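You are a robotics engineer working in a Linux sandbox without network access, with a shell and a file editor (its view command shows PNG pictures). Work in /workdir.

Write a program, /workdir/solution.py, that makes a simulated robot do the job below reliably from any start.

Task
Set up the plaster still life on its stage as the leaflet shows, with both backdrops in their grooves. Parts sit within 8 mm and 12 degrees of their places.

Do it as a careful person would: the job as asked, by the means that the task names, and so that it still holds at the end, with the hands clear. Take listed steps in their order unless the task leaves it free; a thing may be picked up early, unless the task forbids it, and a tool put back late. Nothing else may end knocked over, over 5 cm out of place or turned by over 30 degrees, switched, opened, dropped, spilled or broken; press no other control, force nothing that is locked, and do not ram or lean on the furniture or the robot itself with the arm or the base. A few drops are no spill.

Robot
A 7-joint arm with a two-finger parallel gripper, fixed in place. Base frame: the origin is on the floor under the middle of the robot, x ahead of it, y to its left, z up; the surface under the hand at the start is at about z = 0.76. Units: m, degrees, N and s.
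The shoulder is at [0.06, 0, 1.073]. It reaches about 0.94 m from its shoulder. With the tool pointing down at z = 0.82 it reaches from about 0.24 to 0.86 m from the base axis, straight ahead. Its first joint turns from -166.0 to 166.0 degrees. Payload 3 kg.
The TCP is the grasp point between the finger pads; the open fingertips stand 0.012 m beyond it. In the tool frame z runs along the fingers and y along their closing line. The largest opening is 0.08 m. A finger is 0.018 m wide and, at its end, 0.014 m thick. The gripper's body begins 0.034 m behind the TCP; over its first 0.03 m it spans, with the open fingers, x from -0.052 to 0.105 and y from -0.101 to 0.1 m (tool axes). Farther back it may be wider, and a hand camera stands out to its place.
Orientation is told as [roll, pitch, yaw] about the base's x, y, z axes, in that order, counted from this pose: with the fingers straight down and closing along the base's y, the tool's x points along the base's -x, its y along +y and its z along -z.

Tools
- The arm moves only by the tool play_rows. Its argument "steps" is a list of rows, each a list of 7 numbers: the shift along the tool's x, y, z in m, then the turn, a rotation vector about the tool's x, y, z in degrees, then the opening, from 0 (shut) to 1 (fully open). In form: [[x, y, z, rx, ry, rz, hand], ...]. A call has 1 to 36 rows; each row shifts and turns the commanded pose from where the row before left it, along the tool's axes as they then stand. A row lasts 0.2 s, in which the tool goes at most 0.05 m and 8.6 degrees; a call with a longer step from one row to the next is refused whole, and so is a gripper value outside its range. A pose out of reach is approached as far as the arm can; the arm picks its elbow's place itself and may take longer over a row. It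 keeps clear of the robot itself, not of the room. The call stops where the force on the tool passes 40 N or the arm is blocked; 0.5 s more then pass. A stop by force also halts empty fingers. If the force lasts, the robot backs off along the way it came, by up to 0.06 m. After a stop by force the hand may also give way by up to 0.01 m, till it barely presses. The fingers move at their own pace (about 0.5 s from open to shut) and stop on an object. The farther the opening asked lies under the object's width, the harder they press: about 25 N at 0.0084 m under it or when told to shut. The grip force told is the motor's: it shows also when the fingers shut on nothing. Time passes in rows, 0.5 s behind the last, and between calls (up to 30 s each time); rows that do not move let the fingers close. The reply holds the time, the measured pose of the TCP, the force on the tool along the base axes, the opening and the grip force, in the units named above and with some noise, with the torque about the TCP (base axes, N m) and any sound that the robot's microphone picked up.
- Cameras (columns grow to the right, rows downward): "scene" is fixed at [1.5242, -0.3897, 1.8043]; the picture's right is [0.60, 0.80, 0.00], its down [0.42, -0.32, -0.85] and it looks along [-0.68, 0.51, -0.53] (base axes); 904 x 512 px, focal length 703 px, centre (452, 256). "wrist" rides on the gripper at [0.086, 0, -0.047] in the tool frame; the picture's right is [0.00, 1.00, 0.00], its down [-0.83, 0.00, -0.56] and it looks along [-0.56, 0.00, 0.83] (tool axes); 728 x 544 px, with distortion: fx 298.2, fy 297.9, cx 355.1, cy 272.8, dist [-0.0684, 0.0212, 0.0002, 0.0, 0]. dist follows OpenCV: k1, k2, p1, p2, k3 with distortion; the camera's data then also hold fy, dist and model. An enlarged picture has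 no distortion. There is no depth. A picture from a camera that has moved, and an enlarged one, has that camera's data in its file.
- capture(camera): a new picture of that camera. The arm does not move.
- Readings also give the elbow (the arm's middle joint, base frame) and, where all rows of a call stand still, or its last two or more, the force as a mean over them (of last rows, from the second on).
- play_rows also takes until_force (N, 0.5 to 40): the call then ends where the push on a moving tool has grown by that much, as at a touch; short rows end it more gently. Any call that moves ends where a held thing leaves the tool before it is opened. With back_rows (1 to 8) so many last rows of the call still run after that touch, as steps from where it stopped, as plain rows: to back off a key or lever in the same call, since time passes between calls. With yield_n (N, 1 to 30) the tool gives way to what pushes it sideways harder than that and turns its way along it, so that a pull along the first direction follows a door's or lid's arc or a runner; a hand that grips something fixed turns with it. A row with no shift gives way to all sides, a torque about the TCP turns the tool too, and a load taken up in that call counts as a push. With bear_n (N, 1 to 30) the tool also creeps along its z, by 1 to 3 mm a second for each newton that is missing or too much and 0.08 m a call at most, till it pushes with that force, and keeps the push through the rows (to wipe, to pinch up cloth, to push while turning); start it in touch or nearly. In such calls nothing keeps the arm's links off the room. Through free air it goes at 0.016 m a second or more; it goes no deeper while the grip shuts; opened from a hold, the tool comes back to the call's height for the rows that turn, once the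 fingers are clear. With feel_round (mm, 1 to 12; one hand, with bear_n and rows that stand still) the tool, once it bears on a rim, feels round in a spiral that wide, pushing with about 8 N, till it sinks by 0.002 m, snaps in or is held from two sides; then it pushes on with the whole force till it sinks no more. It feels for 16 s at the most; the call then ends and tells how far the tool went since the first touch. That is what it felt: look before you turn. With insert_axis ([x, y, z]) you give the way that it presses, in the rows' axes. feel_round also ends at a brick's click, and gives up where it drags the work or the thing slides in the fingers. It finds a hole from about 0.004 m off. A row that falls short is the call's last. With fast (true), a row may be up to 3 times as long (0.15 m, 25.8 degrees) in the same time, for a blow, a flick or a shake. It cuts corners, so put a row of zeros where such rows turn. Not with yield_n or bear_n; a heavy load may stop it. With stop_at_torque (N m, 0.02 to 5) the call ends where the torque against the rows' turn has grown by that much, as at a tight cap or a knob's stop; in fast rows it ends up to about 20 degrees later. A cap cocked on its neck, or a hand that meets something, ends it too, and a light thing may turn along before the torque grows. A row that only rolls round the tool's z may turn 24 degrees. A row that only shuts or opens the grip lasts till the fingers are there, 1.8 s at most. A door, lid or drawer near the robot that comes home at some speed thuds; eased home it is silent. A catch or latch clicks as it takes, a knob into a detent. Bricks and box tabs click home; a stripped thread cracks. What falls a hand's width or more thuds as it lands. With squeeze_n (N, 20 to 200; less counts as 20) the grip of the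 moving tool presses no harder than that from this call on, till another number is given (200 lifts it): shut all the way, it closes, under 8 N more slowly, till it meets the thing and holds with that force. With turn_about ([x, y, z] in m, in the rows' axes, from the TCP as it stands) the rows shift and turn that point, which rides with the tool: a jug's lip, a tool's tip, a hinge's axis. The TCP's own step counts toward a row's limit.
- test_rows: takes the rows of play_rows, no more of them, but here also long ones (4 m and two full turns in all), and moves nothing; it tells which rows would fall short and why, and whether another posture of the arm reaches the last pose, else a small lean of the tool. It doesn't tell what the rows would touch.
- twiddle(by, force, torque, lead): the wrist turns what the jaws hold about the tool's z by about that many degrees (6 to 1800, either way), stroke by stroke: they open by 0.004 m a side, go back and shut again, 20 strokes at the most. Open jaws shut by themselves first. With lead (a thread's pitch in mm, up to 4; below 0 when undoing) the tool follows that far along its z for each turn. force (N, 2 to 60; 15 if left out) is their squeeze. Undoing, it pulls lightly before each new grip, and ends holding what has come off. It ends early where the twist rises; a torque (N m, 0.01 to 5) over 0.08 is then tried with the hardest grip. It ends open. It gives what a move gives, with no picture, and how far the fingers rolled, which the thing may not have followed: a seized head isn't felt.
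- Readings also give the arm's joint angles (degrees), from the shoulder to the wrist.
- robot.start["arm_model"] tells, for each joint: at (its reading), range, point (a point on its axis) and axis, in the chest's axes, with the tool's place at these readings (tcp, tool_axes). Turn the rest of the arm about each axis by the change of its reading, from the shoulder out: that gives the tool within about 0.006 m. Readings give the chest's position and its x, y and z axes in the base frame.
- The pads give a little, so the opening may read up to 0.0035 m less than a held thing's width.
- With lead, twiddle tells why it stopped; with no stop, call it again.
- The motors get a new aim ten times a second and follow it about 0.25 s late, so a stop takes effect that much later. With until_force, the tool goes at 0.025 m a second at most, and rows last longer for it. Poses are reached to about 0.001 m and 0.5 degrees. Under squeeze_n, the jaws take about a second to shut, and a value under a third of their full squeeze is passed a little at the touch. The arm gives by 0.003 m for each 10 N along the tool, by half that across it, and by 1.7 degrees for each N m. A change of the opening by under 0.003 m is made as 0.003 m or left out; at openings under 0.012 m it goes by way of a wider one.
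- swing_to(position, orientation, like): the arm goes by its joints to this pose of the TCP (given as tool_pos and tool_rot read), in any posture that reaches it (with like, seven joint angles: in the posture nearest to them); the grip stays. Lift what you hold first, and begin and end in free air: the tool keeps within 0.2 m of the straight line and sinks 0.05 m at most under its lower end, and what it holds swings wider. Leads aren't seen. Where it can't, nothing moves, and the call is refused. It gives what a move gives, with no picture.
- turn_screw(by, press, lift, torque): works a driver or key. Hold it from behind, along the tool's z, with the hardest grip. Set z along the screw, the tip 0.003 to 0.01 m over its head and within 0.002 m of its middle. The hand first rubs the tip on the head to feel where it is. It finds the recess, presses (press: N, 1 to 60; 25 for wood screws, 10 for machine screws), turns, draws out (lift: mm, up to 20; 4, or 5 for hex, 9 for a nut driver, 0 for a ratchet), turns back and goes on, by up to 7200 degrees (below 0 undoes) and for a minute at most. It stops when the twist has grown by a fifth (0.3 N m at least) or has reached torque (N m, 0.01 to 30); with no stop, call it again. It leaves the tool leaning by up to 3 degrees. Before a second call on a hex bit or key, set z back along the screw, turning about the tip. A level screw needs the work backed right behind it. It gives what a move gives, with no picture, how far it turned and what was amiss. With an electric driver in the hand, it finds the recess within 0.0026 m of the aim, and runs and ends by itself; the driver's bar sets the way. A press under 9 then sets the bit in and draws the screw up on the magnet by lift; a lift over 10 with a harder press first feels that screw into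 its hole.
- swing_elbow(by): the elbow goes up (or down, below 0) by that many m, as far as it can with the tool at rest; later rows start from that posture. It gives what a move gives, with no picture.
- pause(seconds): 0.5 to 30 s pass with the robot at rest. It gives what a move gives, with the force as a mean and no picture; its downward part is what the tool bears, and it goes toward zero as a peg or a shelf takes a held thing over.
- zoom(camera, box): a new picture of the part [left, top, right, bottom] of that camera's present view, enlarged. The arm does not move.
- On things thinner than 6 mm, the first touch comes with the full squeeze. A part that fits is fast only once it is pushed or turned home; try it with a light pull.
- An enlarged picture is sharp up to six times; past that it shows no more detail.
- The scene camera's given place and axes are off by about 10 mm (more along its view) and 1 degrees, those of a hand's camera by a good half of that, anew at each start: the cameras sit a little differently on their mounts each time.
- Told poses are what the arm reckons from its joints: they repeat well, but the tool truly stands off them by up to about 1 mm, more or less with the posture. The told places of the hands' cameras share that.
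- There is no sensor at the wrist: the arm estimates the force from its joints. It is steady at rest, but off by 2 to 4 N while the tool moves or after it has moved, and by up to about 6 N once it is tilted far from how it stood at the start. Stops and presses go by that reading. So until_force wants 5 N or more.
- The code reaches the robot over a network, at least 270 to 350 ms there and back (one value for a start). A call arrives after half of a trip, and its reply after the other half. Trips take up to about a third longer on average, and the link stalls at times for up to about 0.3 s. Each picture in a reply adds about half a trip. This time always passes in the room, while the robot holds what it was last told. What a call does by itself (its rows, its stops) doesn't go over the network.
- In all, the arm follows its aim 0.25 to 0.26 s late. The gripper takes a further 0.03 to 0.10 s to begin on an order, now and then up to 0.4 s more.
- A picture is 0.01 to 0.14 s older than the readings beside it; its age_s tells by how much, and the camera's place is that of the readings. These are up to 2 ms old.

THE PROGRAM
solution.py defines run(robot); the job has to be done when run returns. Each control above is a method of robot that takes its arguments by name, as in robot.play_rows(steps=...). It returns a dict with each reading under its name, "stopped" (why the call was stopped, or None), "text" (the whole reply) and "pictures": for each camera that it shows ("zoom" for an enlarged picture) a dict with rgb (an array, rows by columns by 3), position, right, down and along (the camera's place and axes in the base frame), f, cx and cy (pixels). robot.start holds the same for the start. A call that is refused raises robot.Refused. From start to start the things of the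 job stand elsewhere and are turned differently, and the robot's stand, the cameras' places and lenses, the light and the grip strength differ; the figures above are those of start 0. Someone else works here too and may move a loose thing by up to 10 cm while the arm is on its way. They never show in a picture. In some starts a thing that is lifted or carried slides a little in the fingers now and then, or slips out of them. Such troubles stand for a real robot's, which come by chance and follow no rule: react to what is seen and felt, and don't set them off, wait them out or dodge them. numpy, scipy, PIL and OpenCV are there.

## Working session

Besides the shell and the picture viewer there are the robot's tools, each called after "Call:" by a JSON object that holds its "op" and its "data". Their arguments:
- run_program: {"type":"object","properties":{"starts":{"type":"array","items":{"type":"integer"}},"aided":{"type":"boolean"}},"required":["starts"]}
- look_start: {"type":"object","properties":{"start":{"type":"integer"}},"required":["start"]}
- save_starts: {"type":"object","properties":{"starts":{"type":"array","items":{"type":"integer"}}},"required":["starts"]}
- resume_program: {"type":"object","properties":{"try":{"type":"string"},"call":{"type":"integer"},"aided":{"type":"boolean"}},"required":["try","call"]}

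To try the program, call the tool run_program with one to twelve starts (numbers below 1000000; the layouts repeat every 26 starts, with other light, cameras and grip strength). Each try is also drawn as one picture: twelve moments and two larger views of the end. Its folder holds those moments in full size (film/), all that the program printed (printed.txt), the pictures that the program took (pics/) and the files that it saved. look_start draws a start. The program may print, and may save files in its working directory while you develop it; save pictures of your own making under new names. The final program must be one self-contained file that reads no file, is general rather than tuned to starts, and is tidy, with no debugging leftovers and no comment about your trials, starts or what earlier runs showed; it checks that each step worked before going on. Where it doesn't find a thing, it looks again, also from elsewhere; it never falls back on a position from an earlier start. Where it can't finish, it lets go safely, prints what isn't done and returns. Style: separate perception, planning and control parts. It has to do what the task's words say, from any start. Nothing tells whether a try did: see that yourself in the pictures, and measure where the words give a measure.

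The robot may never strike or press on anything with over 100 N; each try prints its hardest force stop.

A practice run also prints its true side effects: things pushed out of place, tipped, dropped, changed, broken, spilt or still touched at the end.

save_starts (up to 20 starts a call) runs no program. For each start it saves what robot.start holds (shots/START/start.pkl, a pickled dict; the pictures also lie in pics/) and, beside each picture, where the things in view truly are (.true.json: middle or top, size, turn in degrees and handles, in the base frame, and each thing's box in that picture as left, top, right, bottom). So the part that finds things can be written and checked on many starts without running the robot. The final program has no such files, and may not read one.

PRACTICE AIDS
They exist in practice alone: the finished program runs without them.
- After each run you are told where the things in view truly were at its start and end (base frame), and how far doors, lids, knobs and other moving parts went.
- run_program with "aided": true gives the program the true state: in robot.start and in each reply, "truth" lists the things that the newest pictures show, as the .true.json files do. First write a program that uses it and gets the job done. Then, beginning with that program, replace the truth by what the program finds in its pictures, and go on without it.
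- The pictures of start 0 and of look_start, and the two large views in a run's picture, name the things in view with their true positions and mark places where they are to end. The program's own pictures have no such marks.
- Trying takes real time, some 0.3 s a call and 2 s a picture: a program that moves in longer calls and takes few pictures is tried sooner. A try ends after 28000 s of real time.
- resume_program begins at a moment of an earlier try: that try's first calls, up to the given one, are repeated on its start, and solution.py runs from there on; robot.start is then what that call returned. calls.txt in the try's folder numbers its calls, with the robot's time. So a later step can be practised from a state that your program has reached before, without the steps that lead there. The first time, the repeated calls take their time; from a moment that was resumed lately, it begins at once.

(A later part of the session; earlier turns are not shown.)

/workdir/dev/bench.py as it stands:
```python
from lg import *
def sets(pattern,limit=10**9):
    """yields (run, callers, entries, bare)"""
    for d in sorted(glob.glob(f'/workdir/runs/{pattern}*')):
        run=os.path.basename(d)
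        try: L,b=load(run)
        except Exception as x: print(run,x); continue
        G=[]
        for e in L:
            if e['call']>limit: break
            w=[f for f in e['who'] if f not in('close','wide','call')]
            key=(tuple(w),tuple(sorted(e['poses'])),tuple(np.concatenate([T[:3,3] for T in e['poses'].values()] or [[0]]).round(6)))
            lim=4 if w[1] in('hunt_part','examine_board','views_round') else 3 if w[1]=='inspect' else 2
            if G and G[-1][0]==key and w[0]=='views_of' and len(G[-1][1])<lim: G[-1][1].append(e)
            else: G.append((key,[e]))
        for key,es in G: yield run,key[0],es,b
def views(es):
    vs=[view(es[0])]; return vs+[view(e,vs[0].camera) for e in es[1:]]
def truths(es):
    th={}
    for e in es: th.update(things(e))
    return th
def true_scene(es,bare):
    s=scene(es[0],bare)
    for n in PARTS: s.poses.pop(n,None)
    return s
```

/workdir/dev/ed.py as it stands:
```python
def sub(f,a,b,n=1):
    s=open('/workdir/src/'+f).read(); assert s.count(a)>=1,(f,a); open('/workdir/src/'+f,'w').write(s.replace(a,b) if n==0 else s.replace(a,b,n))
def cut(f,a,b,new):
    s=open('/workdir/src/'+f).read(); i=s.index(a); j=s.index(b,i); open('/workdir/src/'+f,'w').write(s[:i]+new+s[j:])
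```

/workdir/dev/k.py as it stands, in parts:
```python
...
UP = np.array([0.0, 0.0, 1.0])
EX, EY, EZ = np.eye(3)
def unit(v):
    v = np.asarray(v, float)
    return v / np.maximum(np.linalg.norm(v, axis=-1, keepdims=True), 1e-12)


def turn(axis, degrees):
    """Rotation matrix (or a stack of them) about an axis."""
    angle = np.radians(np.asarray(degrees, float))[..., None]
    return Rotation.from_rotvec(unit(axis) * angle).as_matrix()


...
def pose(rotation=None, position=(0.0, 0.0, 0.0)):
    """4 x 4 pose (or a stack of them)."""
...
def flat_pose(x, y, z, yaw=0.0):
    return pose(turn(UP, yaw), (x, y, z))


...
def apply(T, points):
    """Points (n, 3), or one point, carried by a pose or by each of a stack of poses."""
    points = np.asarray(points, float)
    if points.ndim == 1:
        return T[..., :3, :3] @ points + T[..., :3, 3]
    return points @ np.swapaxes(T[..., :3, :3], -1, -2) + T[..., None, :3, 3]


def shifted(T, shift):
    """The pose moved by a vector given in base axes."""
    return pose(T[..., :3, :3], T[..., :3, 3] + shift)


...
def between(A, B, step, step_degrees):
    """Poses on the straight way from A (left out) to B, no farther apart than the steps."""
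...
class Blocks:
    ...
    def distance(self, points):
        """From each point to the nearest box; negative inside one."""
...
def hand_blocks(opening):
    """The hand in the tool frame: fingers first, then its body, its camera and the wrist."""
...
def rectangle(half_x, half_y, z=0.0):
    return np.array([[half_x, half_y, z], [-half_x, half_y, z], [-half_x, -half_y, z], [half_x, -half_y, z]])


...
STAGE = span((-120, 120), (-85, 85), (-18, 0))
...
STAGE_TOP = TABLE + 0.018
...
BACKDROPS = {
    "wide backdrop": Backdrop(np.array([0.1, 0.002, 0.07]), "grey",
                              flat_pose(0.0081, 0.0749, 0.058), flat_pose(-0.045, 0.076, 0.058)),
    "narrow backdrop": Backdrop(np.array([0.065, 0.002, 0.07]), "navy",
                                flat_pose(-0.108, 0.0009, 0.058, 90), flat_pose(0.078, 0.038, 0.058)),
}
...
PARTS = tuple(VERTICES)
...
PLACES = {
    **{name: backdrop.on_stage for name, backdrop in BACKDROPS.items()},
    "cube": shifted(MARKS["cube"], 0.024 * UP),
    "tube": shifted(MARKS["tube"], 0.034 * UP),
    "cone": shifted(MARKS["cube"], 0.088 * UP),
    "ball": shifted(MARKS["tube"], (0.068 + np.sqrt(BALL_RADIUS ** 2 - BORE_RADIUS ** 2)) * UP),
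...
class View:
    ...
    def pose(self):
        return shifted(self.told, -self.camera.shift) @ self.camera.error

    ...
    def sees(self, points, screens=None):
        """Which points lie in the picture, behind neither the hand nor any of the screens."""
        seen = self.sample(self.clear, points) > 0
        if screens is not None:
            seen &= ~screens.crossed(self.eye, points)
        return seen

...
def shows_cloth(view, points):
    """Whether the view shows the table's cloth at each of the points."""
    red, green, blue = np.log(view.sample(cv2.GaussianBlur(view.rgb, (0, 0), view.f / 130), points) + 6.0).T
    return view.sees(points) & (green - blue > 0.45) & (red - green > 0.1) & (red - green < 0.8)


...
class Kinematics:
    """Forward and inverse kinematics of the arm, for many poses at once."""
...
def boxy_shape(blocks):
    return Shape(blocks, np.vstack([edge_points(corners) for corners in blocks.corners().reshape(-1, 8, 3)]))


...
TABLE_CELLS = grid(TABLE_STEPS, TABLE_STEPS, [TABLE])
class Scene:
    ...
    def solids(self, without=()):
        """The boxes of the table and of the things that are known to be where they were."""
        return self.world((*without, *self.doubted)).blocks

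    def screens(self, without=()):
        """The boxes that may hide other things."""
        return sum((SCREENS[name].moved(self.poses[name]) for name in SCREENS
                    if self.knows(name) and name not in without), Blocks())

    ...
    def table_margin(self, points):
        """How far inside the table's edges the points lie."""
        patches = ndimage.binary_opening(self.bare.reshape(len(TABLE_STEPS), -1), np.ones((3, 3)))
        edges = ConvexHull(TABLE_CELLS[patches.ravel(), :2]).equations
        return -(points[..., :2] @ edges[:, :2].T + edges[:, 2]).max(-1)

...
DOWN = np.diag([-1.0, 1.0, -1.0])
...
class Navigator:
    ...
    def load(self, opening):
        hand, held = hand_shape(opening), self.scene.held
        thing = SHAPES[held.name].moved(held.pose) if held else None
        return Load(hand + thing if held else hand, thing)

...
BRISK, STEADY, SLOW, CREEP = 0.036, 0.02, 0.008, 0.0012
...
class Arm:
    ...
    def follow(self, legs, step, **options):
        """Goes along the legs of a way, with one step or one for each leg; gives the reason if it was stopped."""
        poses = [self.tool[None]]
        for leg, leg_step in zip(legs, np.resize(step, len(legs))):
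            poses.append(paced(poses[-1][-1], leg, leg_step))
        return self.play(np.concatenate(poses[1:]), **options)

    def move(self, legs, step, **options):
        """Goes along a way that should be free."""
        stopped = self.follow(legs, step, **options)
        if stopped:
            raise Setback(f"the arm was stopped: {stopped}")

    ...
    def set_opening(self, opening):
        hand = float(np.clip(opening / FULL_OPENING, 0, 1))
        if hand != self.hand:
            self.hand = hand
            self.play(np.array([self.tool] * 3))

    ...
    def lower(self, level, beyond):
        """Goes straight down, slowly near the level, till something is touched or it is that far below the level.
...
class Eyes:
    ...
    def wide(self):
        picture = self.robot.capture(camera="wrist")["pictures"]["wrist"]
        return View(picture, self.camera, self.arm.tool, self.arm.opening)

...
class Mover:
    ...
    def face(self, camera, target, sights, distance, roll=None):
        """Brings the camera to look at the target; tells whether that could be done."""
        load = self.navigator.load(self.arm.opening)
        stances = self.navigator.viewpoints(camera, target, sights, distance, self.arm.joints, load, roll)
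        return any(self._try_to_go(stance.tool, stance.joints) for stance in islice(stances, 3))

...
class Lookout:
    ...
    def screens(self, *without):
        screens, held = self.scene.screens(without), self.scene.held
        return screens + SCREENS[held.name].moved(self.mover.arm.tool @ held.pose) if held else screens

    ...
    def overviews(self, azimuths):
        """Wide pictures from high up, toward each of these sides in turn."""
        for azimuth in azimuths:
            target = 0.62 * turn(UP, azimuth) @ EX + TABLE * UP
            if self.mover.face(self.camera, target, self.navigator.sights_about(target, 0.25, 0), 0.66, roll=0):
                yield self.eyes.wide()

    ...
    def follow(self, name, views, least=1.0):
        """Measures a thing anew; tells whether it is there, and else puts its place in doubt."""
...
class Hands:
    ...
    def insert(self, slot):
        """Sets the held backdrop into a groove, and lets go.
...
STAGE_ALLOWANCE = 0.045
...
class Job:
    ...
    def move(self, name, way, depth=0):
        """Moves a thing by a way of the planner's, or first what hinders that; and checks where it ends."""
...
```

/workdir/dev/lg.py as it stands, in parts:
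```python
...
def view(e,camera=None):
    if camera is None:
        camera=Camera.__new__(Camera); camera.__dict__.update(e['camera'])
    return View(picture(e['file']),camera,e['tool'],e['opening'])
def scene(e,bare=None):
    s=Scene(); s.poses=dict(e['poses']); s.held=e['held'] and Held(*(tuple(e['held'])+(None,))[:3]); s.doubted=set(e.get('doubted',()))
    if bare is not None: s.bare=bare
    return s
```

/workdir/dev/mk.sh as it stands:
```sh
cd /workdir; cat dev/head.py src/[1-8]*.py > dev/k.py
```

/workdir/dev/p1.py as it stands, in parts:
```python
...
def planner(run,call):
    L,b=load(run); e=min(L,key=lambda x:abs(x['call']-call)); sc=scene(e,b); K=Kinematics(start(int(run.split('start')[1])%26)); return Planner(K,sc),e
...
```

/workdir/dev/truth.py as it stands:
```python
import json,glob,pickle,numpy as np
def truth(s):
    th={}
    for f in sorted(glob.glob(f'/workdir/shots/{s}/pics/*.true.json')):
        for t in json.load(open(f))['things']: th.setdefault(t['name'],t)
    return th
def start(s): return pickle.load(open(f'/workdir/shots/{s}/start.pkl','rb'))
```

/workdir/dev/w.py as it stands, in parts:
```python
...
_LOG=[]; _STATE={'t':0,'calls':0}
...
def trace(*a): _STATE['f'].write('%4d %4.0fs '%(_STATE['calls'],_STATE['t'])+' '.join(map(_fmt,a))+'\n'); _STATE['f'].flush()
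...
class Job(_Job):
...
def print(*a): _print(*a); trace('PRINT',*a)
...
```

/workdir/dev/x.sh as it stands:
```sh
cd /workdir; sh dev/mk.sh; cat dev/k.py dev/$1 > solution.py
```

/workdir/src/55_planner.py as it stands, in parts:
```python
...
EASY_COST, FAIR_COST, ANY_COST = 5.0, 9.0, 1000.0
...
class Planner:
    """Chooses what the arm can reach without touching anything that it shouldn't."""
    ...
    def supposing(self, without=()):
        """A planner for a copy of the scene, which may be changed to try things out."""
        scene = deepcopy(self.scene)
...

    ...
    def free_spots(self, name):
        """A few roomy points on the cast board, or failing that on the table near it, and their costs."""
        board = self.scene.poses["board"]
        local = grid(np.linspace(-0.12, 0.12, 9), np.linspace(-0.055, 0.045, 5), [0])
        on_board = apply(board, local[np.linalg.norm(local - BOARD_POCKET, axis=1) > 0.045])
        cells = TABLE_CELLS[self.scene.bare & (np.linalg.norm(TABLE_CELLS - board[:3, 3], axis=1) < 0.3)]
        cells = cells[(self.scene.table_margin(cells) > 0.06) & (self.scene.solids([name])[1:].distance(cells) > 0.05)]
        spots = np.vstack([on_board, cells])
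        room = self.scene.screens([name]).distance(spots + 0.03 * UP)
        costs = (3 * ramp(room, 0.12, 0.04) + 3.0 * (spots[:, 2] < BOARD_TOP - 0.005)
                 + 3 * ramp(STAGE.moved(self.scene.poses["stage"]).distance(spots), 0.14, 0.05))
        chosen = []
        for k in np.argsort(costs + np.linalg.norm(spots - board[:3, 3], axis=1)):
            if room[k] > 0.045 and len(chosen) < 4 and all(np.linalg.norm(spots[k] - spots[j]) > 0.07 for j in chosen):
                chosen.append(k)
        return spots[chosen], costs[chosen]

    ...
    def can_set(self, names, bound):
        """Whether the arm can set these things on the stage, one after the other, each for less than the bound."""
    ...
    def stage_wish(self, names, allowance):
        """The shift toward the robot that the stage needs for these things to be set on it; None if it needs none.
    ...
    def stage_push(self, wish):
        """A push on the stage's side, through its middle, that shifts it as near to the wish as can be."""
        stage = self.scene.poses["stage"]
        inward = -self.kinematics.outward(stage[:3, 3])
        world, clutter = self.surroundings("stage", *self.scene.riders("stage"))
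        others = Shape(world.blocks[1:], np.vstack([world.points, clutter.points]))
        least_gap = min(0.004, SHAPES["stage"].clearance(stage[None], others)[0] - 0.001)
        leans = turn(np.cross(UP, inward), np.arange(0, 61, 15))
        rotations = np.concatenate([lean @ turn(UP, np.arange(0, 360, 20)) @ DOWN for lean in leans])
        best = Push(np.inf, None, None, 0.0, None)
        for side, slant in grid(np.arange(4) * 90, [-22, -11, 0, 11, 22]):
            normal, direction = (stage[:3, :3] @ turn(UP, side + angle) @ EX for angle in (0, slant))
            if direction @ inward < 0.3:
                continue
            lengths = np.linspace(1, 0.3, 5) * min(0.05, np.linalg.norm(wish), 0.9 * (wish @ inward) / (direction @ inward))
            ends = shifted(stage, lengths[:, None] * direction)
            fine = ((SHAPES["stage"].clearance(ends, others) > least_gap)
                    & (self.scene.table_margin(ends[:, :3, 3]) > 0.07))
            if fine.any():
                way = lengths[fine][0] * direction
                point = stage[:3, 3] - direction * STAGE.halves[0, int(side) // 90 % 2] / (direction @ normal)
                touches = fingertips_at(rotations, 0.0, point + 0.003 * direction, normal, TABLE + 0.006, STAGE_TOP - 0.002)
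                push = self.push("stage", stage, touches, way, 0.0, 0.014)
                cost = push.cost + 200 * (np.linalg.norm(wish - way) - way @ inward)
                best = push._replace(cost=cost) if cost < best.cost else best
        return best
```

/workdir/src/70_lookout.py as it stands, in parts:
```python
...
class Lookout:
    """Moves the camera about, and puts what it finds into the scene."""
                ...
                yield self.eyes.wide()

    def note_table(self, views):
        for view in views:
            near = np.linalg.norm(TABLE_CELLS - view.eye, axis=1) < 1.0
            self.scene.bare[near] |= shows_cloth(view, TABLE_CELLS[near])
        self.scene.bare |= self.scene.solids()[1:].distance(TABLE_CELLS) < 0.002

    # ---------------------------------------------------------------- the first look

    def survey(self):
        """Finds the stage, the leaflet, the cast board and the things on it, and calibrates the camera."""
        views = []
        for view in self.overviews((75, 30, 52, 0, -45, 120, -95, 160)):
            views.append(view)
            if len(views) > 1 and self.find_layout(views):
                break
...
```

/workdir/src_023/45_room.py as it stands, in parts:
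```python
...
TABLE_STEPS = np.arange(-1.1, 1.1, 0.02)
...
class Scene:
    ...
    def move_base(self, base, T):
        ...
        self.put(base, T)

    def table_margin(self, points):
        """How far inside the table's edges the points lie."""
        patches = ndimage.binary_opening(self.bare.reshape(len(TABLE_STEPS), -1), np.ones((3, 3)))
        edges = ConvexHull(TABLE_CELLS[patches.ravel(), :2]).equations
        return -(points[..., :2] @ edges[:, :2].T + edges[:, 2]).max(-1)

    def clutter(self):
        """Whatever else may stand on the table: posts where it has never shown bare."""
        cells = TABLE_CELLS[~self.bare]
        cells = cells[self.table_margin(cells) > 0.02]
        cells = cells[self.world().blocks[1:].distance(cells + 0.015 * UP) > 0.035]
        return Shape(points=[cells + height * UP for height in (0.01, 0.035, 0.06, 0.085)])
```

```bash
cd /workdir/dev; cat > e5.py <<'E'
from bench import *
import sys
for d in sorted(glob.glob('/workdir/runs/023_*'))[:12]:
    run=os.path.basename(d); L,b=load(run)
    E=[e for e in L if e['call']<=23]; last=[e for e in L if e['call']>23][0]; s=scene(last)
    cam=view(last).camera
    yes=np.zeros(len(TABLE_CELLS)); n=np.zeros(len(TABLE_CELLS))
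    for e in E:
        v=view(e,cam); near=np.linalg.norm(TABLE_CELLS-v.eye,axis=1)<1.0
        yes[near]+=shows_cloth(v,TABLE_CELLS[near]); n[near]+=v.sees(TABLE_CELLS[near],s.screens())
    under=s.solids()[1:].distance(TABLE_CELLS)<0.002
    lf=s.poses['leaflet'][:3,3]; out=[]
    for bare in (yes>0,(yes>0)&(yes>=n),(yes>0)&(yes>=0.7*n)):
        s.bare=bare|under
        ys=np.arange(0.3,0.6,0.001); r=[]
        for x in (-0.1,0.1,0.3):
            m=s.table_margin(np.column_stack([np.full(len(ys),lf[0]+x),ys,ys*0])); r.append(ys[np.argmax(m>0)]-lf[1])
        xs=np.arange(-0.5,0.3,0.001); m=s.table_margin(np.column_stack([xs,np.full(len(xs),lf[1]-0.2),xs*0])); r.append(xs[np.argmax(m>0)]-lf[0])
        out.append((np.array(r)*1000).round())
    print(run,lf.round(3),*out)
    if run.endswith('t1'):
        im=np.dstack([under*255,(yes>0)*120+((yes>0)&(yes>=n))*135,(n>0)*80]).reshape(110,110,3).astype(np.uint8)
        cv2.imwrite('s.png',cv2.resize(im.transpose(1,0,2)[::-1],None,fx=8,fy=8,interpolation=cv2.INTER_NEAREST))
E
python e5.py; python - <<'E'
import sys; sys.path.insert(0,'/workdir/dev')
from truth import *
from k import *
for s in range(26):
    t=truth(s); st=t.get('still-life stage'); lf=t.get('still-life leaflet')
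    if st and lf:
        c=apply(flat_pose(*st['centre'],st['yaw']),rectangle(0.12,0.085))
        print(s,st['centre'],st['yaw'],lf['centre'],'front corner rel leaflet %.3f'%(c[:,1].min()-lf['centre'][1]),'r %.3f'%np.hypot(st['centre'][0]-0.06,st['centre'][1]))
E
```

```text
023_start1 [0.267 0.744 0.76 ] [-336. -343. -343. -326.] [-294. -307. -320. -288.] [-296. -309. -321. -310.]
023_start13 [0.319 0.745 0.76 ] [-340. -344. -344. -338.] [-298. -311. -324. -318.] [-298. -311. -324. -318.]
023_start14 [0.268 0.694 0.76 ] [-317. -321. -326. -327.] [-181. -278. -298.  -68.] [-181. -278. -298.  -68.]
023_start28 [0.119 0.796 0.76 ] [-347. -355. -355. -358.] [-287. -298. -309. -318.] [-287. -298. -309. -318.]
023_start29 [0.269 0.795 0.76 ] [-354. -354. -354. -314.] [-292. -308. -324. -308.] [-293. -309. -325. -308.]
023_start30 [0.12  0.744 0.76 ] [-333. -343. -343. -319.] [-292. -299. -306. -319.] [-292. -299. -306. -319.]
023_start31 [0.32  0.744 0.76 ] [-331. -341. -343. -339.] [-297. -310. -322. -319.] [-297. -310. -322. -319.]
023_start32 [0.575 0.334 0.76 ] [  -34.   -34.   -34. -1075.] [  -34.   -34.   -34. -1075.] [  -34.   -34.   -34. -1075.]
023_start33 [0.264 0.751 0.76 ] [-344. -350. -350. -321.] [-299. -313. -326. -303.] [-299. -313. -326. -303.]
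023_start34 [0.579 0.413 0.76 ] [ -113.  -113.  -113. -1079.] [ -113.  -113.  -113. -1079.] [ -113.  -113.  -113. -1079.]
023_start44 [0.219 0.845 0.76 ] [-370. -384. -384. -338.] [-297. -309. -321. -318.] [-297. -309. -321. -318.]
023_start45 [0.319 0.693 0.76 ] [-317. -322. -326. -318.] [-281. -289. -297. -318.] [-291. -297. -302. -318.]
4 [0.404, 0.604, 0.769] -173.0 [0.118, 0.84, 0.893] front corner rel leaflet -0.335 r 0.695
10 [0.603, 0.556, 0.769] -5.0 [0.318, 0.79, 0.893] front corner rel leaflet -0.329 r 0.777
11 [0.655, 0.095, 0.769] 118.0 [0.642, 0.475, 0.893] front corner rel leaflet -0.526 r 0.603
15 [0.644, 0.083, 0.769] 149.0 [0.606, 0.44, 0.893] front corner rel leaflet -0.492 r 0.590
17 [0.481, 0.588, 0.769] 31.0 [0.218, 0.84, 0.893] front corner rel leaflet -0.387 r 0.723
22 [0.402, 0.541, 0.769] -158.0 [0.168, 0.79, 0.893] front corner rel leaflet -0.373 r 0.640
```

```bash
cd /workdir/dev; cat > e6.py <<'E'
from bench import *
import sys
ims=[]
for run in ['023_start1','023_start14','023_start32','023_start44','023_start34','023_start45']:
    L,b=load(run)
    E=[e for e in L if e['call']<=23]; last=[e for e in L if e['call']>23][0]; s=scene(last)
    cam=view(last).camera
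    yes=np.zeros(len(TABLE_CELLS)); n=np.zeros(len(TABLE_CELLS))
    for e in E:
        v=view(e,cam); near=np.linalg.norm(TABLE_CELLS-v.eye,axis=1)<1.0
        yes[near]+=shows_cloth(v,TABLE_CELLS[near]); n[near]+=v.sees(TABLE_CELLS[near],s.screens())
    under=s.solids()[1:].distance(TABLE_CELLS)<0.002
    im=np.dstack([under*255,(yes>0)*120+((yes>0)&(yes>=n))*135,(n>0)*80]).reshape(110,110,3).astype(np.uint8)
    ims.append(cv2.resize(im.transpose(1,0,2)[::-1][:75,35:],None,fx=6,fy=6,interpolation=cv2.INTER_NEAREST))
cv2.imwrite('s.png',np.vstack([np.hstack(ims[:3]),np.hstack(ims[3:])]))
E
python e6.py
```

```text
(no output)
```

View /workdir/dev/s.png

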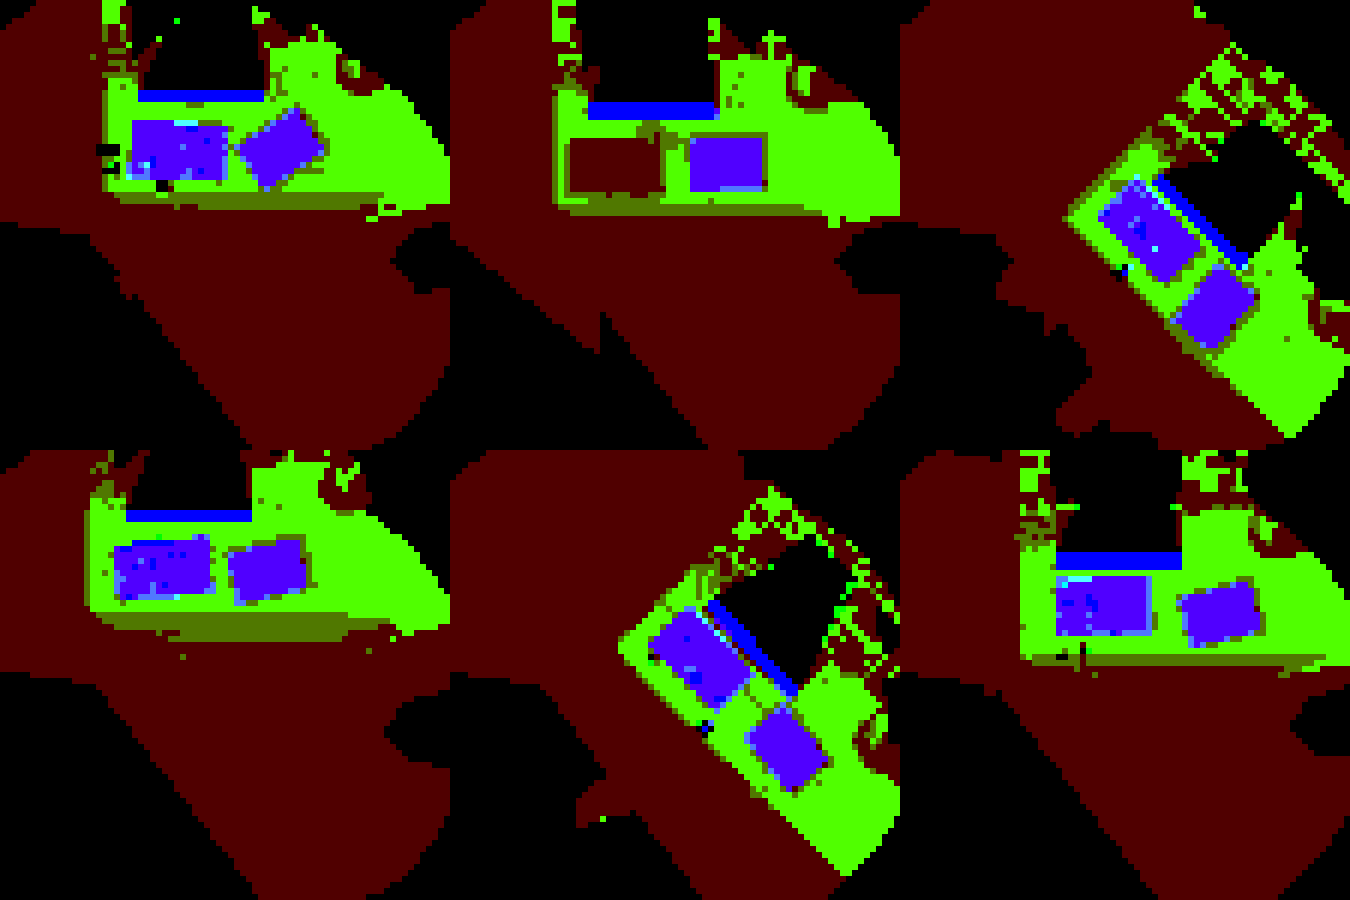

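```bash
cd /workdir/dev; cp -r ../src ../src_025; grep -n "bare" ../src/*.py *.py | grep -v "^k\|^w\.py" | cut -c1-170; cat > e5.py <<'E'
from bench import *
import sys
for d in sorted(glob.glob('/workdir/runs/02[03]_*')):
    run=os.path.basename(d); L,b=load(run)
    E=[e for e in L if e['call']<=23]; last=[e for e in L if e['call']>23][0]; s=scene(last)
    cam=view(last).camera
    yes=np.zeros(len(TABLE_CELLS)); n=np.zeros(len(TABLE_CELLS))
    for e in E:
        v=view(e,cam); near=np.linalg.norm(TABLE_CELLS-v.eye,axis=1)<1.0
        yes[near]+=shows_cloth(v,TABLE_CELLS[near]); n[near]+=v.sees(TABLE_CELLS[near],s.solids()[1:])
    under=s.solids()[1:].distance(TABLE_CELLS)<0.002
    lf=s.poses['leaflet']; out=[]
    P=ndimage.binary_opening(((yes>0)|under).reshape(110,-1),np.ones((3,3))).ravel()
    for m in (P&(yes>=3)&(yes>=n),P&(yes>=3)&(yes>=0.8*n),P&(yes>=2)&(yes>=0.8*n)):
        edges=ConvexHull(TABLE_CELLS[m,:2]).equations
        mg=lambda p:-(p[...,:2]@edges[:,:2].T+edges[:,2]).max(-1)
        ys=np.arange(-0.45,-0.1,0.001); r=[]
        for x in (-0.1,0.1,0.3,0.45):
            r.append(ys[np.argmax(mg(apply(lf,np.column_stack([np.full(len(ys),x),ys,ys*0])))>0)])
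        out.append((np.array(r)*1000).round())
    st=s.poses['stage']
    print(run,*out,'corner %.3f centre %.3f'%(mg(apply(st,rectangle(.12,.085))).min(),mg(st[:3,3])))
E
python e5.py
```

```text
../src/45_room.py:91:    """Where the things were last seen, which of those places are in doubt, and where the table has shown bare."""
../src/45_room.py:95:        self.bare = np.zeros(len(TABLE_CELLS), bool)
../src/45_room.py:158:        patches = ndimage.binary_opening(self.bare.reshape(len(TABLE_STEPS), -1), np.ones((3, 3)))
../src/45_room.py:163:        """Whatever else may stand on the table: posts where it has never shown bare."""
../src/45_room.py:164:        cells = TABLE_CELLS[~self.bare]
../src/55_planner.py:152:        cells = TABLE_CELLS[self.scene.bare & (np.linalg.norm(TABLE_CELLS - board[:3, 3], axis=1) < 0.3)]
../src/55_planner.py:353:        trial.scene.bare[:] = True
../src/70_lookout.py:62:            self.scene.bare[near] |= shows_cloth(view, TABLE_CELLS[near])
../src/70_lookout.py:63:        self.scene.bare |= self.scene.solids()[1:].distance(TABLE_CELLS) < 0.002
b_bd.py:5:for run,kind,es,bare in sets(sys.argv[1]):
b_bd.py:7:    vs=views(es); th=truths(es); sc=scene(es[0],bare); out=[]
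b_lik.py:7:    run,kind,es,bare=min([x for x in sets('01[2-9]_start'+r) if x[0].endswith('start'+r)],key=lambda x:abs(x[2][0]['call']-int(c)))
b_lik.py:8:    vs=views(es); th=truths(es); c=np.array(th[n]['centre']); print(scene(es[0],bare).table_margin(c),c)
b_one.py:8:    run,kind,es,bare=[x for x in sets('01[2-9]_start'+r) if x[0].endswith('start'+r) and x[2][0]['call']==int(c)][0]
b_one.py:9:    vs=views(es); th=truths(es); sc=true_scene(es,bare); scr=sc.screens(); ground=sc.world().blocks
b_rank.py:4:for i,(run,kind,es,bare) in enumerate(S):
b_rank.py:7:    vs=views(es); th=truths(es); sc=true_scene(es,bare); scr=sc.screens(); ground=sc.world().blocks; centre=sc.poses['board'][:3,3]
b_spots.py:5:for i,(run,kind,es,bare) in enumerate(S):
b_spots.py:8:    t0=time.time(); vs=views(es); th=truths(es); sc=true_scene(es,bare)
bench.py:3:    """yields (run, callers, entries, bare)"""
bench.py:23:def true_scene(es,bare):
bench.py:24:    s=scene(es[0],bare)
e5.py:13:    for bare in (yes>0,(yes>0)&(yes>=n),(yes>0)&(yes>=0.7*n)):
e5.py:14:        s.bare=bare|under
lg.py:7:    L,bare=pickle.load(open(d+'/log.pkl','rb'))
lg.py:11:    return L,bare
lg.py:20:def scene(e,bare=None):
lg.py:22:    if bare is not None: s.bare=bare
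t_wish.py:6:    sc=Scene(); sc.poses['stage']=S; sc.poses['leaflet']=flat_pose(-1,-1,.76); sc.bare[:]=True; P=Planner(K,sc); t0=time.time()
wrap.py:33:        trace('real',time.time()-t0,'cpu',time.process_time()); pickle.dump((_LOG,_STATE['job'].scene.bare),open('log.pkl','wb'))
020_start0 [-283. -285. -286. -288.] [-283. -285. -286. -288.] [-283. -285. -286. -288.] corner 0.005 centre 0.143
020_start1 [-285. -284. -282. -282.] [-285. -284. -282. -282.] [-285. -284. -282. -282.] corner -0.005 centre 0.132
020_start10 [-274. -274. -274. -275.] [-274. -274. -274. -275.] [-274. -274. -274. -275.] corner 0.041 centre 0.135
020_start12 [-296. -293. -284. -271.] [-301. -293. -285. -275.] [-301. -293. -285. -276.] corner 0.080 centre 0.169
020_start13 [-450. -450. -450. -450.] [-450. -450. -450. -450.] [-450. -450. -450. -450.] corner 0.033 centre 0.132
020_start15 [-284. -283. -282. -281.] [-287. -290. -286. -282.] [-287. -290. -287. -284.] corner 0.049 centre 0.158
020_start16 [-275. -274. -273. -273.] [-275. -274. -273. -273.] [-275. -274. -273. -273.] corner 0.029 centre 0.121
020_start17 [-282. -282. -282. -282.] [-282. -282. -282. -282.] [-282. -282. -282. -282.] corner -0.007 centre 0.128
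020_start20 [-274. -274. -274. -275.] [-274. -274. -274. -275.] [-274. -274. -274. -275.] corner 0.010 centre 0.125
020_start22 [-274. -274. -274. -275.] [-274. -274. -274. -275.] [-274. -274. -274. -275.] corner -0.002 centre 0.122
020_start24 [-290. -286. -282. -279.] [-291. -287. -283. -279.] [-292. -288. -285. -283.] corner 0.043 centre 0.142
020_start25 [-292. -286. -281. -276.] [-292. -286. -281. -276.] [-292. -286. -281. -276.] corner 0.019 centre 0.142
023_start1 [-284. -284. -283. -282.] [-284. -284. -283. -282.] [-284. -284. -283. -282.] corner -0.006 centre 0.132
023_start13 [-285. -284. -283. -282.] [-285. -284. -283. -282.] [-285. -284. -283. -282.] corner 0.032 centre 0.131
023_start14 [-274. -273. -272. -271.] [-274. -273. -272. -271.] [-279. -283. -286. -289.] corner 0.041 centre 0.135
023_start28 [-275. -275. -276. -277.] [-275. -275. -276. -277.] [-280. -285. -290. -294.] corner 0.010 centre 0.134
023_start29 [-292. -289. -283. -278.] [-293. -289. -283. -278.] [-293. -295. -295. -295.] corner 0.037 centre 0.142
023_start30 [-283. -284. -284. -285.] [-283. -284. -284. -285.] [-283. -284. -284. -285.] corner 0.045 centre 0.144
023_start31 [-284. -283. -282. -281.] [-284. -283. -282. -281.] [-284. -283. -282. -281.] corner 0.050 centre 0.146
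023_start32 [-274. -276. -279. -281.] [-287. -285. -284. -282.] [-287. -286. -284. -283.] corner 0.009 centre 0.135
023_start33 [-295. -287. -280. -275.] [-295. -287. -280. -275.] [-295. -287. -280. -275.] corner 0.061 centre 0.163
023_start34 [-296. -286. -277. -270.] [-296. -286. -277. -270.] [-296. -286. -277. -270.] corner 0.062 centre 0.159
023_start44 [-284. -284. -284. -284.] [-284. -284. -284. -284.] [-289. -294. -299. -302.] corner 0.026 centre 0.138
023_start45 [-289. -284. -280. -276.] [-293. -291. -284. -278.] [-293. -293. -293. -292.] corner 0.028 centre 0.140
```

```bash
cd /workdir/dev; python - <<'E'
from ed import *
sub('45_room.py',"""        self.bare = np.zeros(len(TABLE_CELLS), bool)
""","""        self.bare = np.zeros(len(TABLE_CELLS), bool)
        self.times_seen, self.times_bare = np.zeros((2, len(TABLE_CELLS)))
""")
cut('45_room.py',"    def table_margin(","    def clutter(",'''    def table_margin(self, points, surely=False):
        """How far inside the table's edges the points lie.

        From beside the table, its hanging cloth looks like more of it; sure is only what the views agree on."""
        top = ndimage.binary_opening(self.bare.reshape(len(TABLE_STEPS), -1), np.ones((3, 3))).ravel()
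        if surely:
            top &= self.times_bare >= np.maximum(0.8 * self.times_seen, 3)
        edges = ConvexHull(TABLE_CELLS[top, :2]).equations
        return -(points[..., :2] @ edges[:, :2].T + edges[:, 2]).max(-1)

    def steadiness(self, stages):
        """For each pose of the stage: positive if it would not tip over the table's edge when a corner is pressed."""
        corners = self.table_margin(apply(stages, STAGE.corners()), surely=True).min(-1)
        return corners + 0.35 * self.table_margin(stages[..., :3, 3], surely=True)

''')
cut('70_lookout.py',"    def note_table(","    # ---------------------------------------------------------------- the first look",'''    def note_table(self, views):
        scene, things = self.scene, self.scene.solids()[1:]
        for view in views:
            near = np.linalg.norm(TABLE_CELLS - view.eye, axis=1) < 1.0
            scene.times_seen[near] += view.sees(TABLE_CELLS[near], things)
            scene.times_bare[near] += shows_cloth(view, TABLE_CELLS[near])
        scene.bare |= (scene.times_bare > 0) | (things.distance(TABLE_CELLS) < 0.002)

''')
sub('55_planner.py',"cells = cells[(self.scene.table_margin(cells) > 0.06) & (self.scene.solids([name])[1:].distance(cells) > 0.05)]",
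"cells = cells[self.scene.table_margin(cells, surely=True) > 0.04]\n        cells = cells[self.scene.solids([name])[1:].distance(cells) > 0.05]")
sub('55_planner.py',"""                    & (self.scene.table_margin(ends[:, :3, 3]) > 0.07))""","""                    & (self.scene.steadiness(ends) > min(0, self.scene.steadiness(stage))))""")
E
python - <<'E'
s=open('/workdir/dev/wrap.py').read()
s=s.replace("pickle.dump((_LOG,_STATE['job'].scene.bare)","sc=_STATE['job'].scene; pickle.dump((_LOG,(sc.bare,sc.times_seen,sc.times_bare))")
open('/workdir/dev/wrap.py','w').write(s)
s=open('/workdir/dev/lg.py').read()
s=s.replace("    if bare is not None: s.bare=bare\n","""    if isinstance(bare,tuple): s.bare,s.times_seen,s.times_bare=bare
    elif bare is not None: s.bare=bare; s.times_seen=s.times_bare=3.0*ndimage.binary_erosion(bare.reshape(110,-1)).ravel()
""")
s+='''
def surveyed(run):
    """the scene after the survey, with the table noted anew"""
    L,b=load(run); last=[e for e in L if e['call']>23][0]; s=scene(last); cam=view(last).camera
    lo=Lookout.__new__(Lookout); lo.scene=s; lo.note_table([view(e,cam) for e in L if e['call']<=23]); return s
'''
open('/workdir/dev/lg.py','w').write(s)
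E
sh mk.sh; cat > t_push.py <<'E'
from bench import *
from truth import start
import sys
def simulate(P,verbose=False):
    s=P.scene; st=s.poses['stage']; wish=P.stage_wish(list(PLACES),STAGE_ALLOWANCE); out=[]
    for _ in range(0 if wish is None else 6):
        before=s.poses['stage']; rest=wish-(before-st)[:3,3]
        push=P.stage_push(rest) if rest@unit(wish)>0.006 else None
        if push is None or push.tool is None: break
        way=(push.end-push.tool)[:3,3]; way=way-0.017*unit(way); out.append((way[:2]*1000).round().tolist())
        s.move_base('stage',shifted(before,way))
    T=P.supposing(without=['board',*PLACES]); T.scene.bare[:]=True
    return None if wish is None else (wish[:2]*1000).round(),out,'steady %.3f'%s.steadiness(s.poses['stage']),'ok' if T.can_set(list(PLACES),ANY_COST) else 'UNREACHABLE'
if __name__=='__main__':
  for run in sys.argv[2:]:
    s0=surveyed(run); K=Kinematics(start(int(run.split('start')[1])%26))
    for d in eval(sys.argv[1]):
        s=deepcopy(s0); s.move_base('stage',shifted(s.poses['stage'],np.append(d,0))); t=time.time()
        print(run,d,*simulate(Planner(K,s)),'%.0fs'%(time.time()-t),flush=True)
E
python t_push.py "[(0,0),(0.087,0.018),(0.05,0.0),(0.04,0.04)]" 023_start1 023_start13 023_start31 023_start44 023_start45 023_start28
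```

```text
023_start1 (0, 0) [-20. -26.] [[-22.0, -9.0], [3.0, -13.0]] steady 0.010 ok 14s
023_start1 (0.087, 0.018) [-74. -82.] [[18.0, -43.0]] steady 0.006 UNREACHABLE 42s
023_start1 (0.05, 0.0) [-43. -50.] [[4.0, -20.0]] steady 0.013 UNREACHABLE 29s
023_start1 (0.04, 0.04) [-55. -69.] [[10.0, -46.0], [4.0, -20.0]] steady 0.005 UNREACHABLE 36s
023_start13 (0, 0) None [] steady 0.078 ok 2s
023_start13 (0.087, 0.018) [-15. -16.] [] steady 0.103 UNREACHABLE 12s
023_start13 (0.05, 0.0) None [] steady 0.078 ok 3s
023_start13 (0.04, 0.04) [-14. -17.] [] steady 0.132 UNREACHABLE 10s
023_start31 (0, 0) [-29. -34.] [[-41.0, 4.0], [9.0, -30.0]] steady 0.066 ok 4s
023_start31 (0.087, 0.018) [-69. -71.] [] steady 0.112 UNREACHABLE 26s
023_start31 (0.05, 0.0) [-38. -40.] [[-45.0, 13.0], [-45.0, 13.0], [-20.0, 6.0]] steady 0.144 UNREACHABLE 11s
023_start31 (0.04, 0.04) [-57. -67.] [] steady 0.154 UNREACHABLE 18s
023_start44 (0, 0) [-17. -28.] [[7.0, -29.0], [-21.0, 3.0]] steady 0.023 ok 9s
023_start44 (0.087, 0.018) [-51. -71.] [] steady 0.083 UNREACHABLE 35s
023_start44 (0.05, 0.0) [-31. -45.] [[27.0, -38.0]] steady 0.007 UNREACHABLE 25s
023_start44 (0.04, 0.04) [-47. -74.] [] steady 0.113 UNREACHABLE 38s
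023_start45 (0, 0) [-24. -22.] [[2.0, -30.0], [-2.0, -15.0]] steady 0.006 ok 6s
023_start45 (0.087, 0.018) [-68. -56.] [] steady 0.074 UNREACHABLE 10s
023_start45 (0.05, 0.0) [-34. -28.] [] steady 0.064 UNREACHABLE 7s
023_start45 (0.04, 0.04) [-41. -37.] [] steady 0.116 UNREACHABLE 7s
023_start28 (0, 0) [-11. -19.] [[-17.0, -7.0], [3.0, -7.0]] steady 0.021 ok 4s
023_start28 (0.087, 0.018) [-26. -36.] [[-40.0, -9.0], [8.0, -19.0]] steady 0.026 ok 12s
023_start28 (0.05, 0.0) [-18. -27.] [[-28.0, -12.0], [4.0, -9.0]] steady 0.011 ok 6s
023_start28 (0.04, 0.04) [-23. -37.] [[-40.0, -9.0], [9.0, -20.0]] steady 0.055 ok 15s
```

```bash
cd /workdir/dev; cat > e7.py <<'E'
from bench import *
import sys
n=0
for d in sorted(glob.glob('/workdir/runs/01[6-9]_*')+glob.glob('/workdir/runs/02[0-4]_*')):
    run=os.path.basename(d)
    try: L,b=pickle.load(open(d+'/log.pkl','rb'))
    except: continue
    n+=1; last={}; out=[]
    for e in L:
        for k,t in things(e).items():
            if k in('stage','board') or (k in PARTS):
                c=np.array(t['centre'])
                if k in last and np.linalg.norm(c-last[k][0])>0.02 and (k not in PARTS or (k in e['poses'] and abs(c[2]-last[k][0][2])<0.003 and np.linalg.norm(e['poses'][k][:2,3]-c[:2])>0.02 and k not in e['doubted'])): out.append((k,e['call'],((c-last[k][0])[:2]*1000).round().tolist(),t['yaw']-last[k][1]))
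                last[k]=(c,t['yaw'])
    if out: print(run,out)
print(n)
E
python e7.py 2>&1 | cut -c1-260
```

```text
016_start1 [('stage', 31, [-24.0, -10.0], -1.0)]
017_start11 [('prism', 223, [62.0, 47.0], 6.0)]
017_start18 [('stage', 31, [6.0, -29.0], 1.0), ('stage', 40, [-20.0, 1.0], -1.0)]
017_start19 [('stage', 31, [3.0, -24.0], 1.0), ('prism', 350, [-77.0, 58.0], 2.0)]
017_start5 [('stage', 31, [0.0, -40.0], -1.0), ('stage', 40, [-25.0, 6.0], 0.0), ('tube', 159, [82.0, -25.0], 0.0)]
017_start9 [('cube', 92, [-35.0, 43.0], -6.0)]
019_start13 [('cube', 287, [-92.0, -12.0], 10.0)]
019_start18 [('stage', 31, [6.0, -30.0], 0.0), ('stage', 40, [-22.0, 2.0], 0.0)]
020_start1 [('stage', 30, [50.0, -2.0], 4.0), ('stage', 65, [11.0, -45.0], -3.0), ('stage', 74, [8.0, -48.0], -6.0), ('stage', 83, [-25.0, -8.0], 0.0)]
020_start13 [('stage', 31, [-33.0, -4.0], 2.0)]
023_start1 [('stage', 31, [87.0, 19.0], -2.0), ('stage', 47, [16.0, -44.0], -2.0), ('stage', 56, [7.0, -47.0], -3.0), ('stage', 65, [2.0, -48.0], -5.0), ('stage', 74, [-45.0, -2.0], -3.0), ('stage', 394, [-37.0, -116.0], 311.0)]
023_start28 [('stage', 31, [-20.0, -6.0], 0.0)]
023_start31 [('stage', 31, [-44.0, 4.0], 0.0), ('stage', 40, [4.0, -29.0], 0.0)]
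023_start44 [('stage', 31, [7.0, -30.0], 0.0)]
023_start45 [('stage', 32, [3.0, -31.0], 1.0)]
024_start52 [('ball', 90, [56.0, -7.0], -30.0)]
024_start53 [('stage', 31, [-22.0, -10.0], -1.0)]
024_start56 [('tube', 42, [-11.0, -27.0], -179.0)]
62
```

```bash
cd /workdir/dev; cat > w1.py <<'E'

def _truth(self,name):
    self.lookout.eyes.wide()
    t=_LOG[-1]['truth']
    if isinstance(t,dict): t=[x for v in t.values() for x in (v if isinstance(v,list) else [])]
    return [(np.array(x['centre']),x['yaw']) for x in t if isinstance(x,dict) and name in x.get('name','')]
def _drill(self):
    view=next(self.lookout.overviews((50,)))
    c,yaw=_truth(self,'stage')[0]
    self.scene.poses.update(stage=flat_pose(c[0],c[1],STAGE_TOP,yaw),leaflet=flat_pose(2,2,0.76))
    K=self.planner.kinematics; arm=self.arm
    for along,lean,spin,slant,bear in ((0,25,0,0,10),(0,25,45,0,10),(0.8,25,0,40,10),(0.8,25,45,40,10),(0,15,0,0,14),(0.9,25,45,70,10)):
        c,yaw=_truth(self,'stage')[0]; S=flat_pose(c[0],c[1],STAGE_TOP,yaw)
        n=min(BACKDROPS,key=lambda n:np.linalg.norm((S@BACKDROPS[n].on_stage)[:2,3]))
        G=S@BACKDROPS[n].on_stage; out=G[:3,1]*np.sign(G[:3,1]@(G-S)[:3,3]); t=G[:3,0]*np.sign(G[:3,0]@[-1,0.2,0] if n[0]=='w' else G[:3,0]@[0,-1,0])
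        p=np.append(G[:2,3],STAGE_TOP)+along*BACKDROPS[n].half[0]*t
        d=out*np.cos(np.radians(slant))+t*np.sin(np.radians(slant)); face=d if spin else out
        R=turn(UP,np.degrees(np.arctan2(-face[1],-face[0])))@turn(EY,-lean)@turn(UP,spin)@DOWN
        tips=boxy_shape(hand_blocks(0.0)[[0,3]]).points@R.T; low=tips[tips[:,2]<tips[:,2].min()+2e-4].mean(0)
        T=pose(R,p-low+0.0012*out); arm.set_opening(0.0)
        arm.move([between(arm.tool,shifted(T,0.05*UP),0.01,5)],STEADY)
        touched=arm.lower(T[2,3]-0.001,0.006); z=arm.tool[2,3]-T[2,3]; f0=arm.force; t0=arm.tool
        way=0.015*d
        st=arm.follow([shifted(arm.tool,way)],0.002,bear_n=bear); f1=arm.force; went=(arm.tool-t0)[:3,3]
        arm.move([shifted(arm.tool,0.1*UP)],SLOW)
        c2,yaw2=_truth(self,'stage')[0]
        trace('drag',n[:4],along,lean,spin,slant,touched,'z',z*1000,f0,f1,st,'want',way*1000,'went',went*1000,'got',(c2-c)*1000,yaw2-yaw)
Job.run=_drill
E
cat wrap.py w1.py > w.py; sh x.sh w.py
```

```text
(no output)
```

Call:
{"op": "run_program", "data": {"starts": [3,5,13,18], "aided": true}}

```text
start 3: the program ran to its end; ended at 125 s after 41 calls; force stops 0; side effects: none; picture: runs/026_start3/film.png
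truly, at the start (base frame, m): still-life stage middle [0.517, 0.643, 0.769], turned 11.0 degrees; wide backdrop middle [0.123, 0.704, 0.834], turned -5.0 degrees; narrow backdrop middle [0.242, 0.656, 0.834], turned -5.0 degrees; plaster cube middle [0.117, 0.575, 0.8], turned -5.0 degrees; plaster tube middle [-0.044, 0.664, 0.78], turned -95.0 degrees; plaster cone middle [0.032, 0.55, 0.816], turned -129.0 degrees; plaster ball middle [0.384, 0.583, 0.782], turned -154.0 degrees; plaster prism middle [0.187, 0.543, 0.802], turned -125.0 degrees
truly, at the end (base frame, m): still-life stage middle [0.485, 0.623, 0.769], turned 14.0 degrees; wide backdrop middle [0.116, 0.673, 0.834], turned -15.0 degrees; narrow backdrop middle [0.223, 0.607, 0.834], turned -15.0 degrees; plaster cube middle [0.087, 0.55, 0.8], turned -15.0 degrees; plaster tube middle [-0.045, 0.665, 0.78], turned -96.0 degrees; plaster cone middle [-0.002, 0.54, 0.816], turned -139.0 degrees; plaster ball middle [0.351, 0.572, 0.782], turned 10.0 degrees; plaster prism middle [0.149, 0.505, 0.802], turned -136.0 degrees; cast board middle [0.139, 0.589, 0.768], turned -15.0 degrees; still-life leaflet middle [0.268, 0.89, 0.893], turned 0.0 degrees
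truly, parts that move: eraser case lid turns from 0 (shut) to 120 (open) degrees: -0 at the start, -0 to -0 on the way, -0 at the end
Not done: wide backdrop, narrow backdrop, cube, tube, cone, ball, prism.

start 5: the program ran to its end; ended at 115 s after 40 calls; force stops 1, the hardest at 40 N; side effects: none; picture: runs/026_start5/film.png
truly, at the start (base frame, m): still-life stage middle [0.577, 0.605, 0.769], turned 175.0 degrees; wide backdrop middle [0.175, 0.681, 0.834], turned 0.0 degrees; narrow backdrop middle [0.298, 0.643, 0.834], turned 0.0 degrees; plaster cube middle [0.18, 0.553, 0.8], turned 0.0 degrees; plaster tube middle [0.072, 0.627, 0.81], turned 86.0 degrees; plaster cone middle [0.087, 0.553, 0.816], turned -33.0 degrees; plaster ball middle [0.325, 0.545, 0.798], turned -92.0 degrees; plaster prism middle [0.25, 0.532, 0.802], turned -119.0 degrees; cast board middle [0.22, 0.605, 0.768], turned 0.0 degrees
truly, at the end (base frame, m): still-life stage middle [0.566, 0.568, 0.769], turned 173.0 degrees; wide backdrop middle [0.175, 0.681, 0.834], turned 0.0 degrees; narrow backdrop middle [0.298, 0.643, 0.834], turned 0.0 degrees; cast board middle [0.22, 0.605, 0.768], turned 0.0 degrees; still-life leaflet middle [0.318, 0.84, 0.893], turned 0.0 degrees
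truly, parts that move: plain ear cup turns from 0 (shut) to 95 (open) degrees: 0 at the start, 0 to 0 on the way, 0 at the end; eraser case lid turns from 0 (shut) to 120 (open) degrees: -0 at the start, -0 to -0 on the way, -0 at the end
Not done: wide backdrop, narrow backdrop, cube, tube, cone, ball, prism.

start 13: the program ran to its end; ended at 120 s after 44 calls; force stops 0; side effects: none; picture: runs/026_start13/film.png
truly, at the start (base frame, m): still-life stage middle [0.554, 0.593, 0.769], turned -7.0 degrees; wide backdrop middle [0.175, 0.677, 0.834], turned 1.0 degrees; narrow backdrop middle [0.299, 0.64, 0.834], turned 1.0 degrees; plaster cube middle [0.307, 0.57, 0.8], turned 169.0 degrees; plaster tube middle [0.117, 0.635, 0.81], turned -169.0 degrees; plaster cone middle [0.099, 0.568, 0.816], turned -30.0 degrees; plaster ball middle [0.378, 0.538, 0.798], turned -176.0 degrees; plaster prism middle [0.338, 0.693, 0.802], turned 148.0 degrees
truly, at the end (base frame, m): still-life stage middle [0.538, 0.599, 0.769], turned -6.0 degrees; wide backdrop middle [0.19, 0.606, 0.834], turned -24.0 degrees; narrow backdrop middle [0.283, 0.517, 0.834], turned -24.0 degrees; plaster cube middle [0.249, 0.449, 0.8], turned 140.0 degrees; plaster tube middle [0.117, 0.59, 0.81], turned 166.0 degrees; plaster cone middle [0.074, 0.536, 0.816], turned -54.0 degrees; plaster ball middle [0.448, 0.494, 0.782], turned -87.0 degrees; plaster prism middle [0.354, 0.591, 0.781], turned 155.0 degrees; cast board middle [0.197, 0.515, 0.768], turned -24.0 degrees; still-life leaflet middle [0.318, 0.84, 0.893], turned 0.0 degrees; eraser case lid middle [0.57, 0.947, 0.787], turned to -0.0 degrees (shut 0.0, open 120.0)
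truly, parts that move: eraser case lid turns from 0 (shut) to 120 (open) degrees: -0 at the start, -0 to -0 on the way, -0 at the end
Not done: wide backdrop, narrow backdrop, cube, tube, cone, ball, prism.

start 18: the program ran to its end; ended at 118 s after 40 calls; force stops 0; side effects: none; picture: runs/026_start18/film.png
truly, at the start (base frame, m): still-life stage middle [0.48, 0.685, 0.769], turned -167.0 degrees; wide backdrop middle [0.082, 0.764, 0.834], turned 6.0 degrees; narrow backdrop middle [0.208, 0.739, 0.834], turned 6.0 degrees; plaster cube middle [0.141, 0.638, 0.8], turned 105.0 degrees; plaster tube middle [0.035, 0.687, 0.81], turned -1.0 degrees; plaster cone middle [0.021, 0.597, 0.816], turned -84.0 degrees; plaster ball middle [0.29, 0.681, 0.798], turned -173.0 degrees; plaster prism middle [0.101, 0.707, 0.802], turned 24.0 degrees; cast board middle [0.134, 0.693, 0.768], turned 6.0 degrees
truly, at the end (base frame, m): still-life stage middle [0.471, 0.652, 0.769], turned -166.0 degrees; wide backdrop middle [0.082, 0.764, 0.834], turned 6.0 degrees; narrow backdrop middle [0.208, 0.739, 0.834], turned 6.0 degrees; plaster tube middle [0.035, 0.687, 0.81], turned -1.0 degrees; plaster cone middle [0.021, 0.597, 0.816], turned -84.0 degrees; plaster ball middle [0.29, 0.681, 0.798], turned -173.0 degrees; plaster prism middle [0.101, 0.707, 0.802], turned 24.0 degrees; cast board middle [0.134, 0.693, 0.768], turned 6.0 degrees; still-life leaflet middle [0.218, 0.94, 0.893], turned 0.0 degrees
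truly, parts that move: plain ear cup turns from 0 (shut) to 95 (open) degrees: 0 at the start, 0 to 0 on the way, 0 at the end; eraser case lid turns from 0 (shut) to 120 (open) degrees: -0 at the start, -0 to -0 on the way, -0 at the end
Not done: wide backdrop, narrow backdrop, cube, tube, cone, ball, prism.
```

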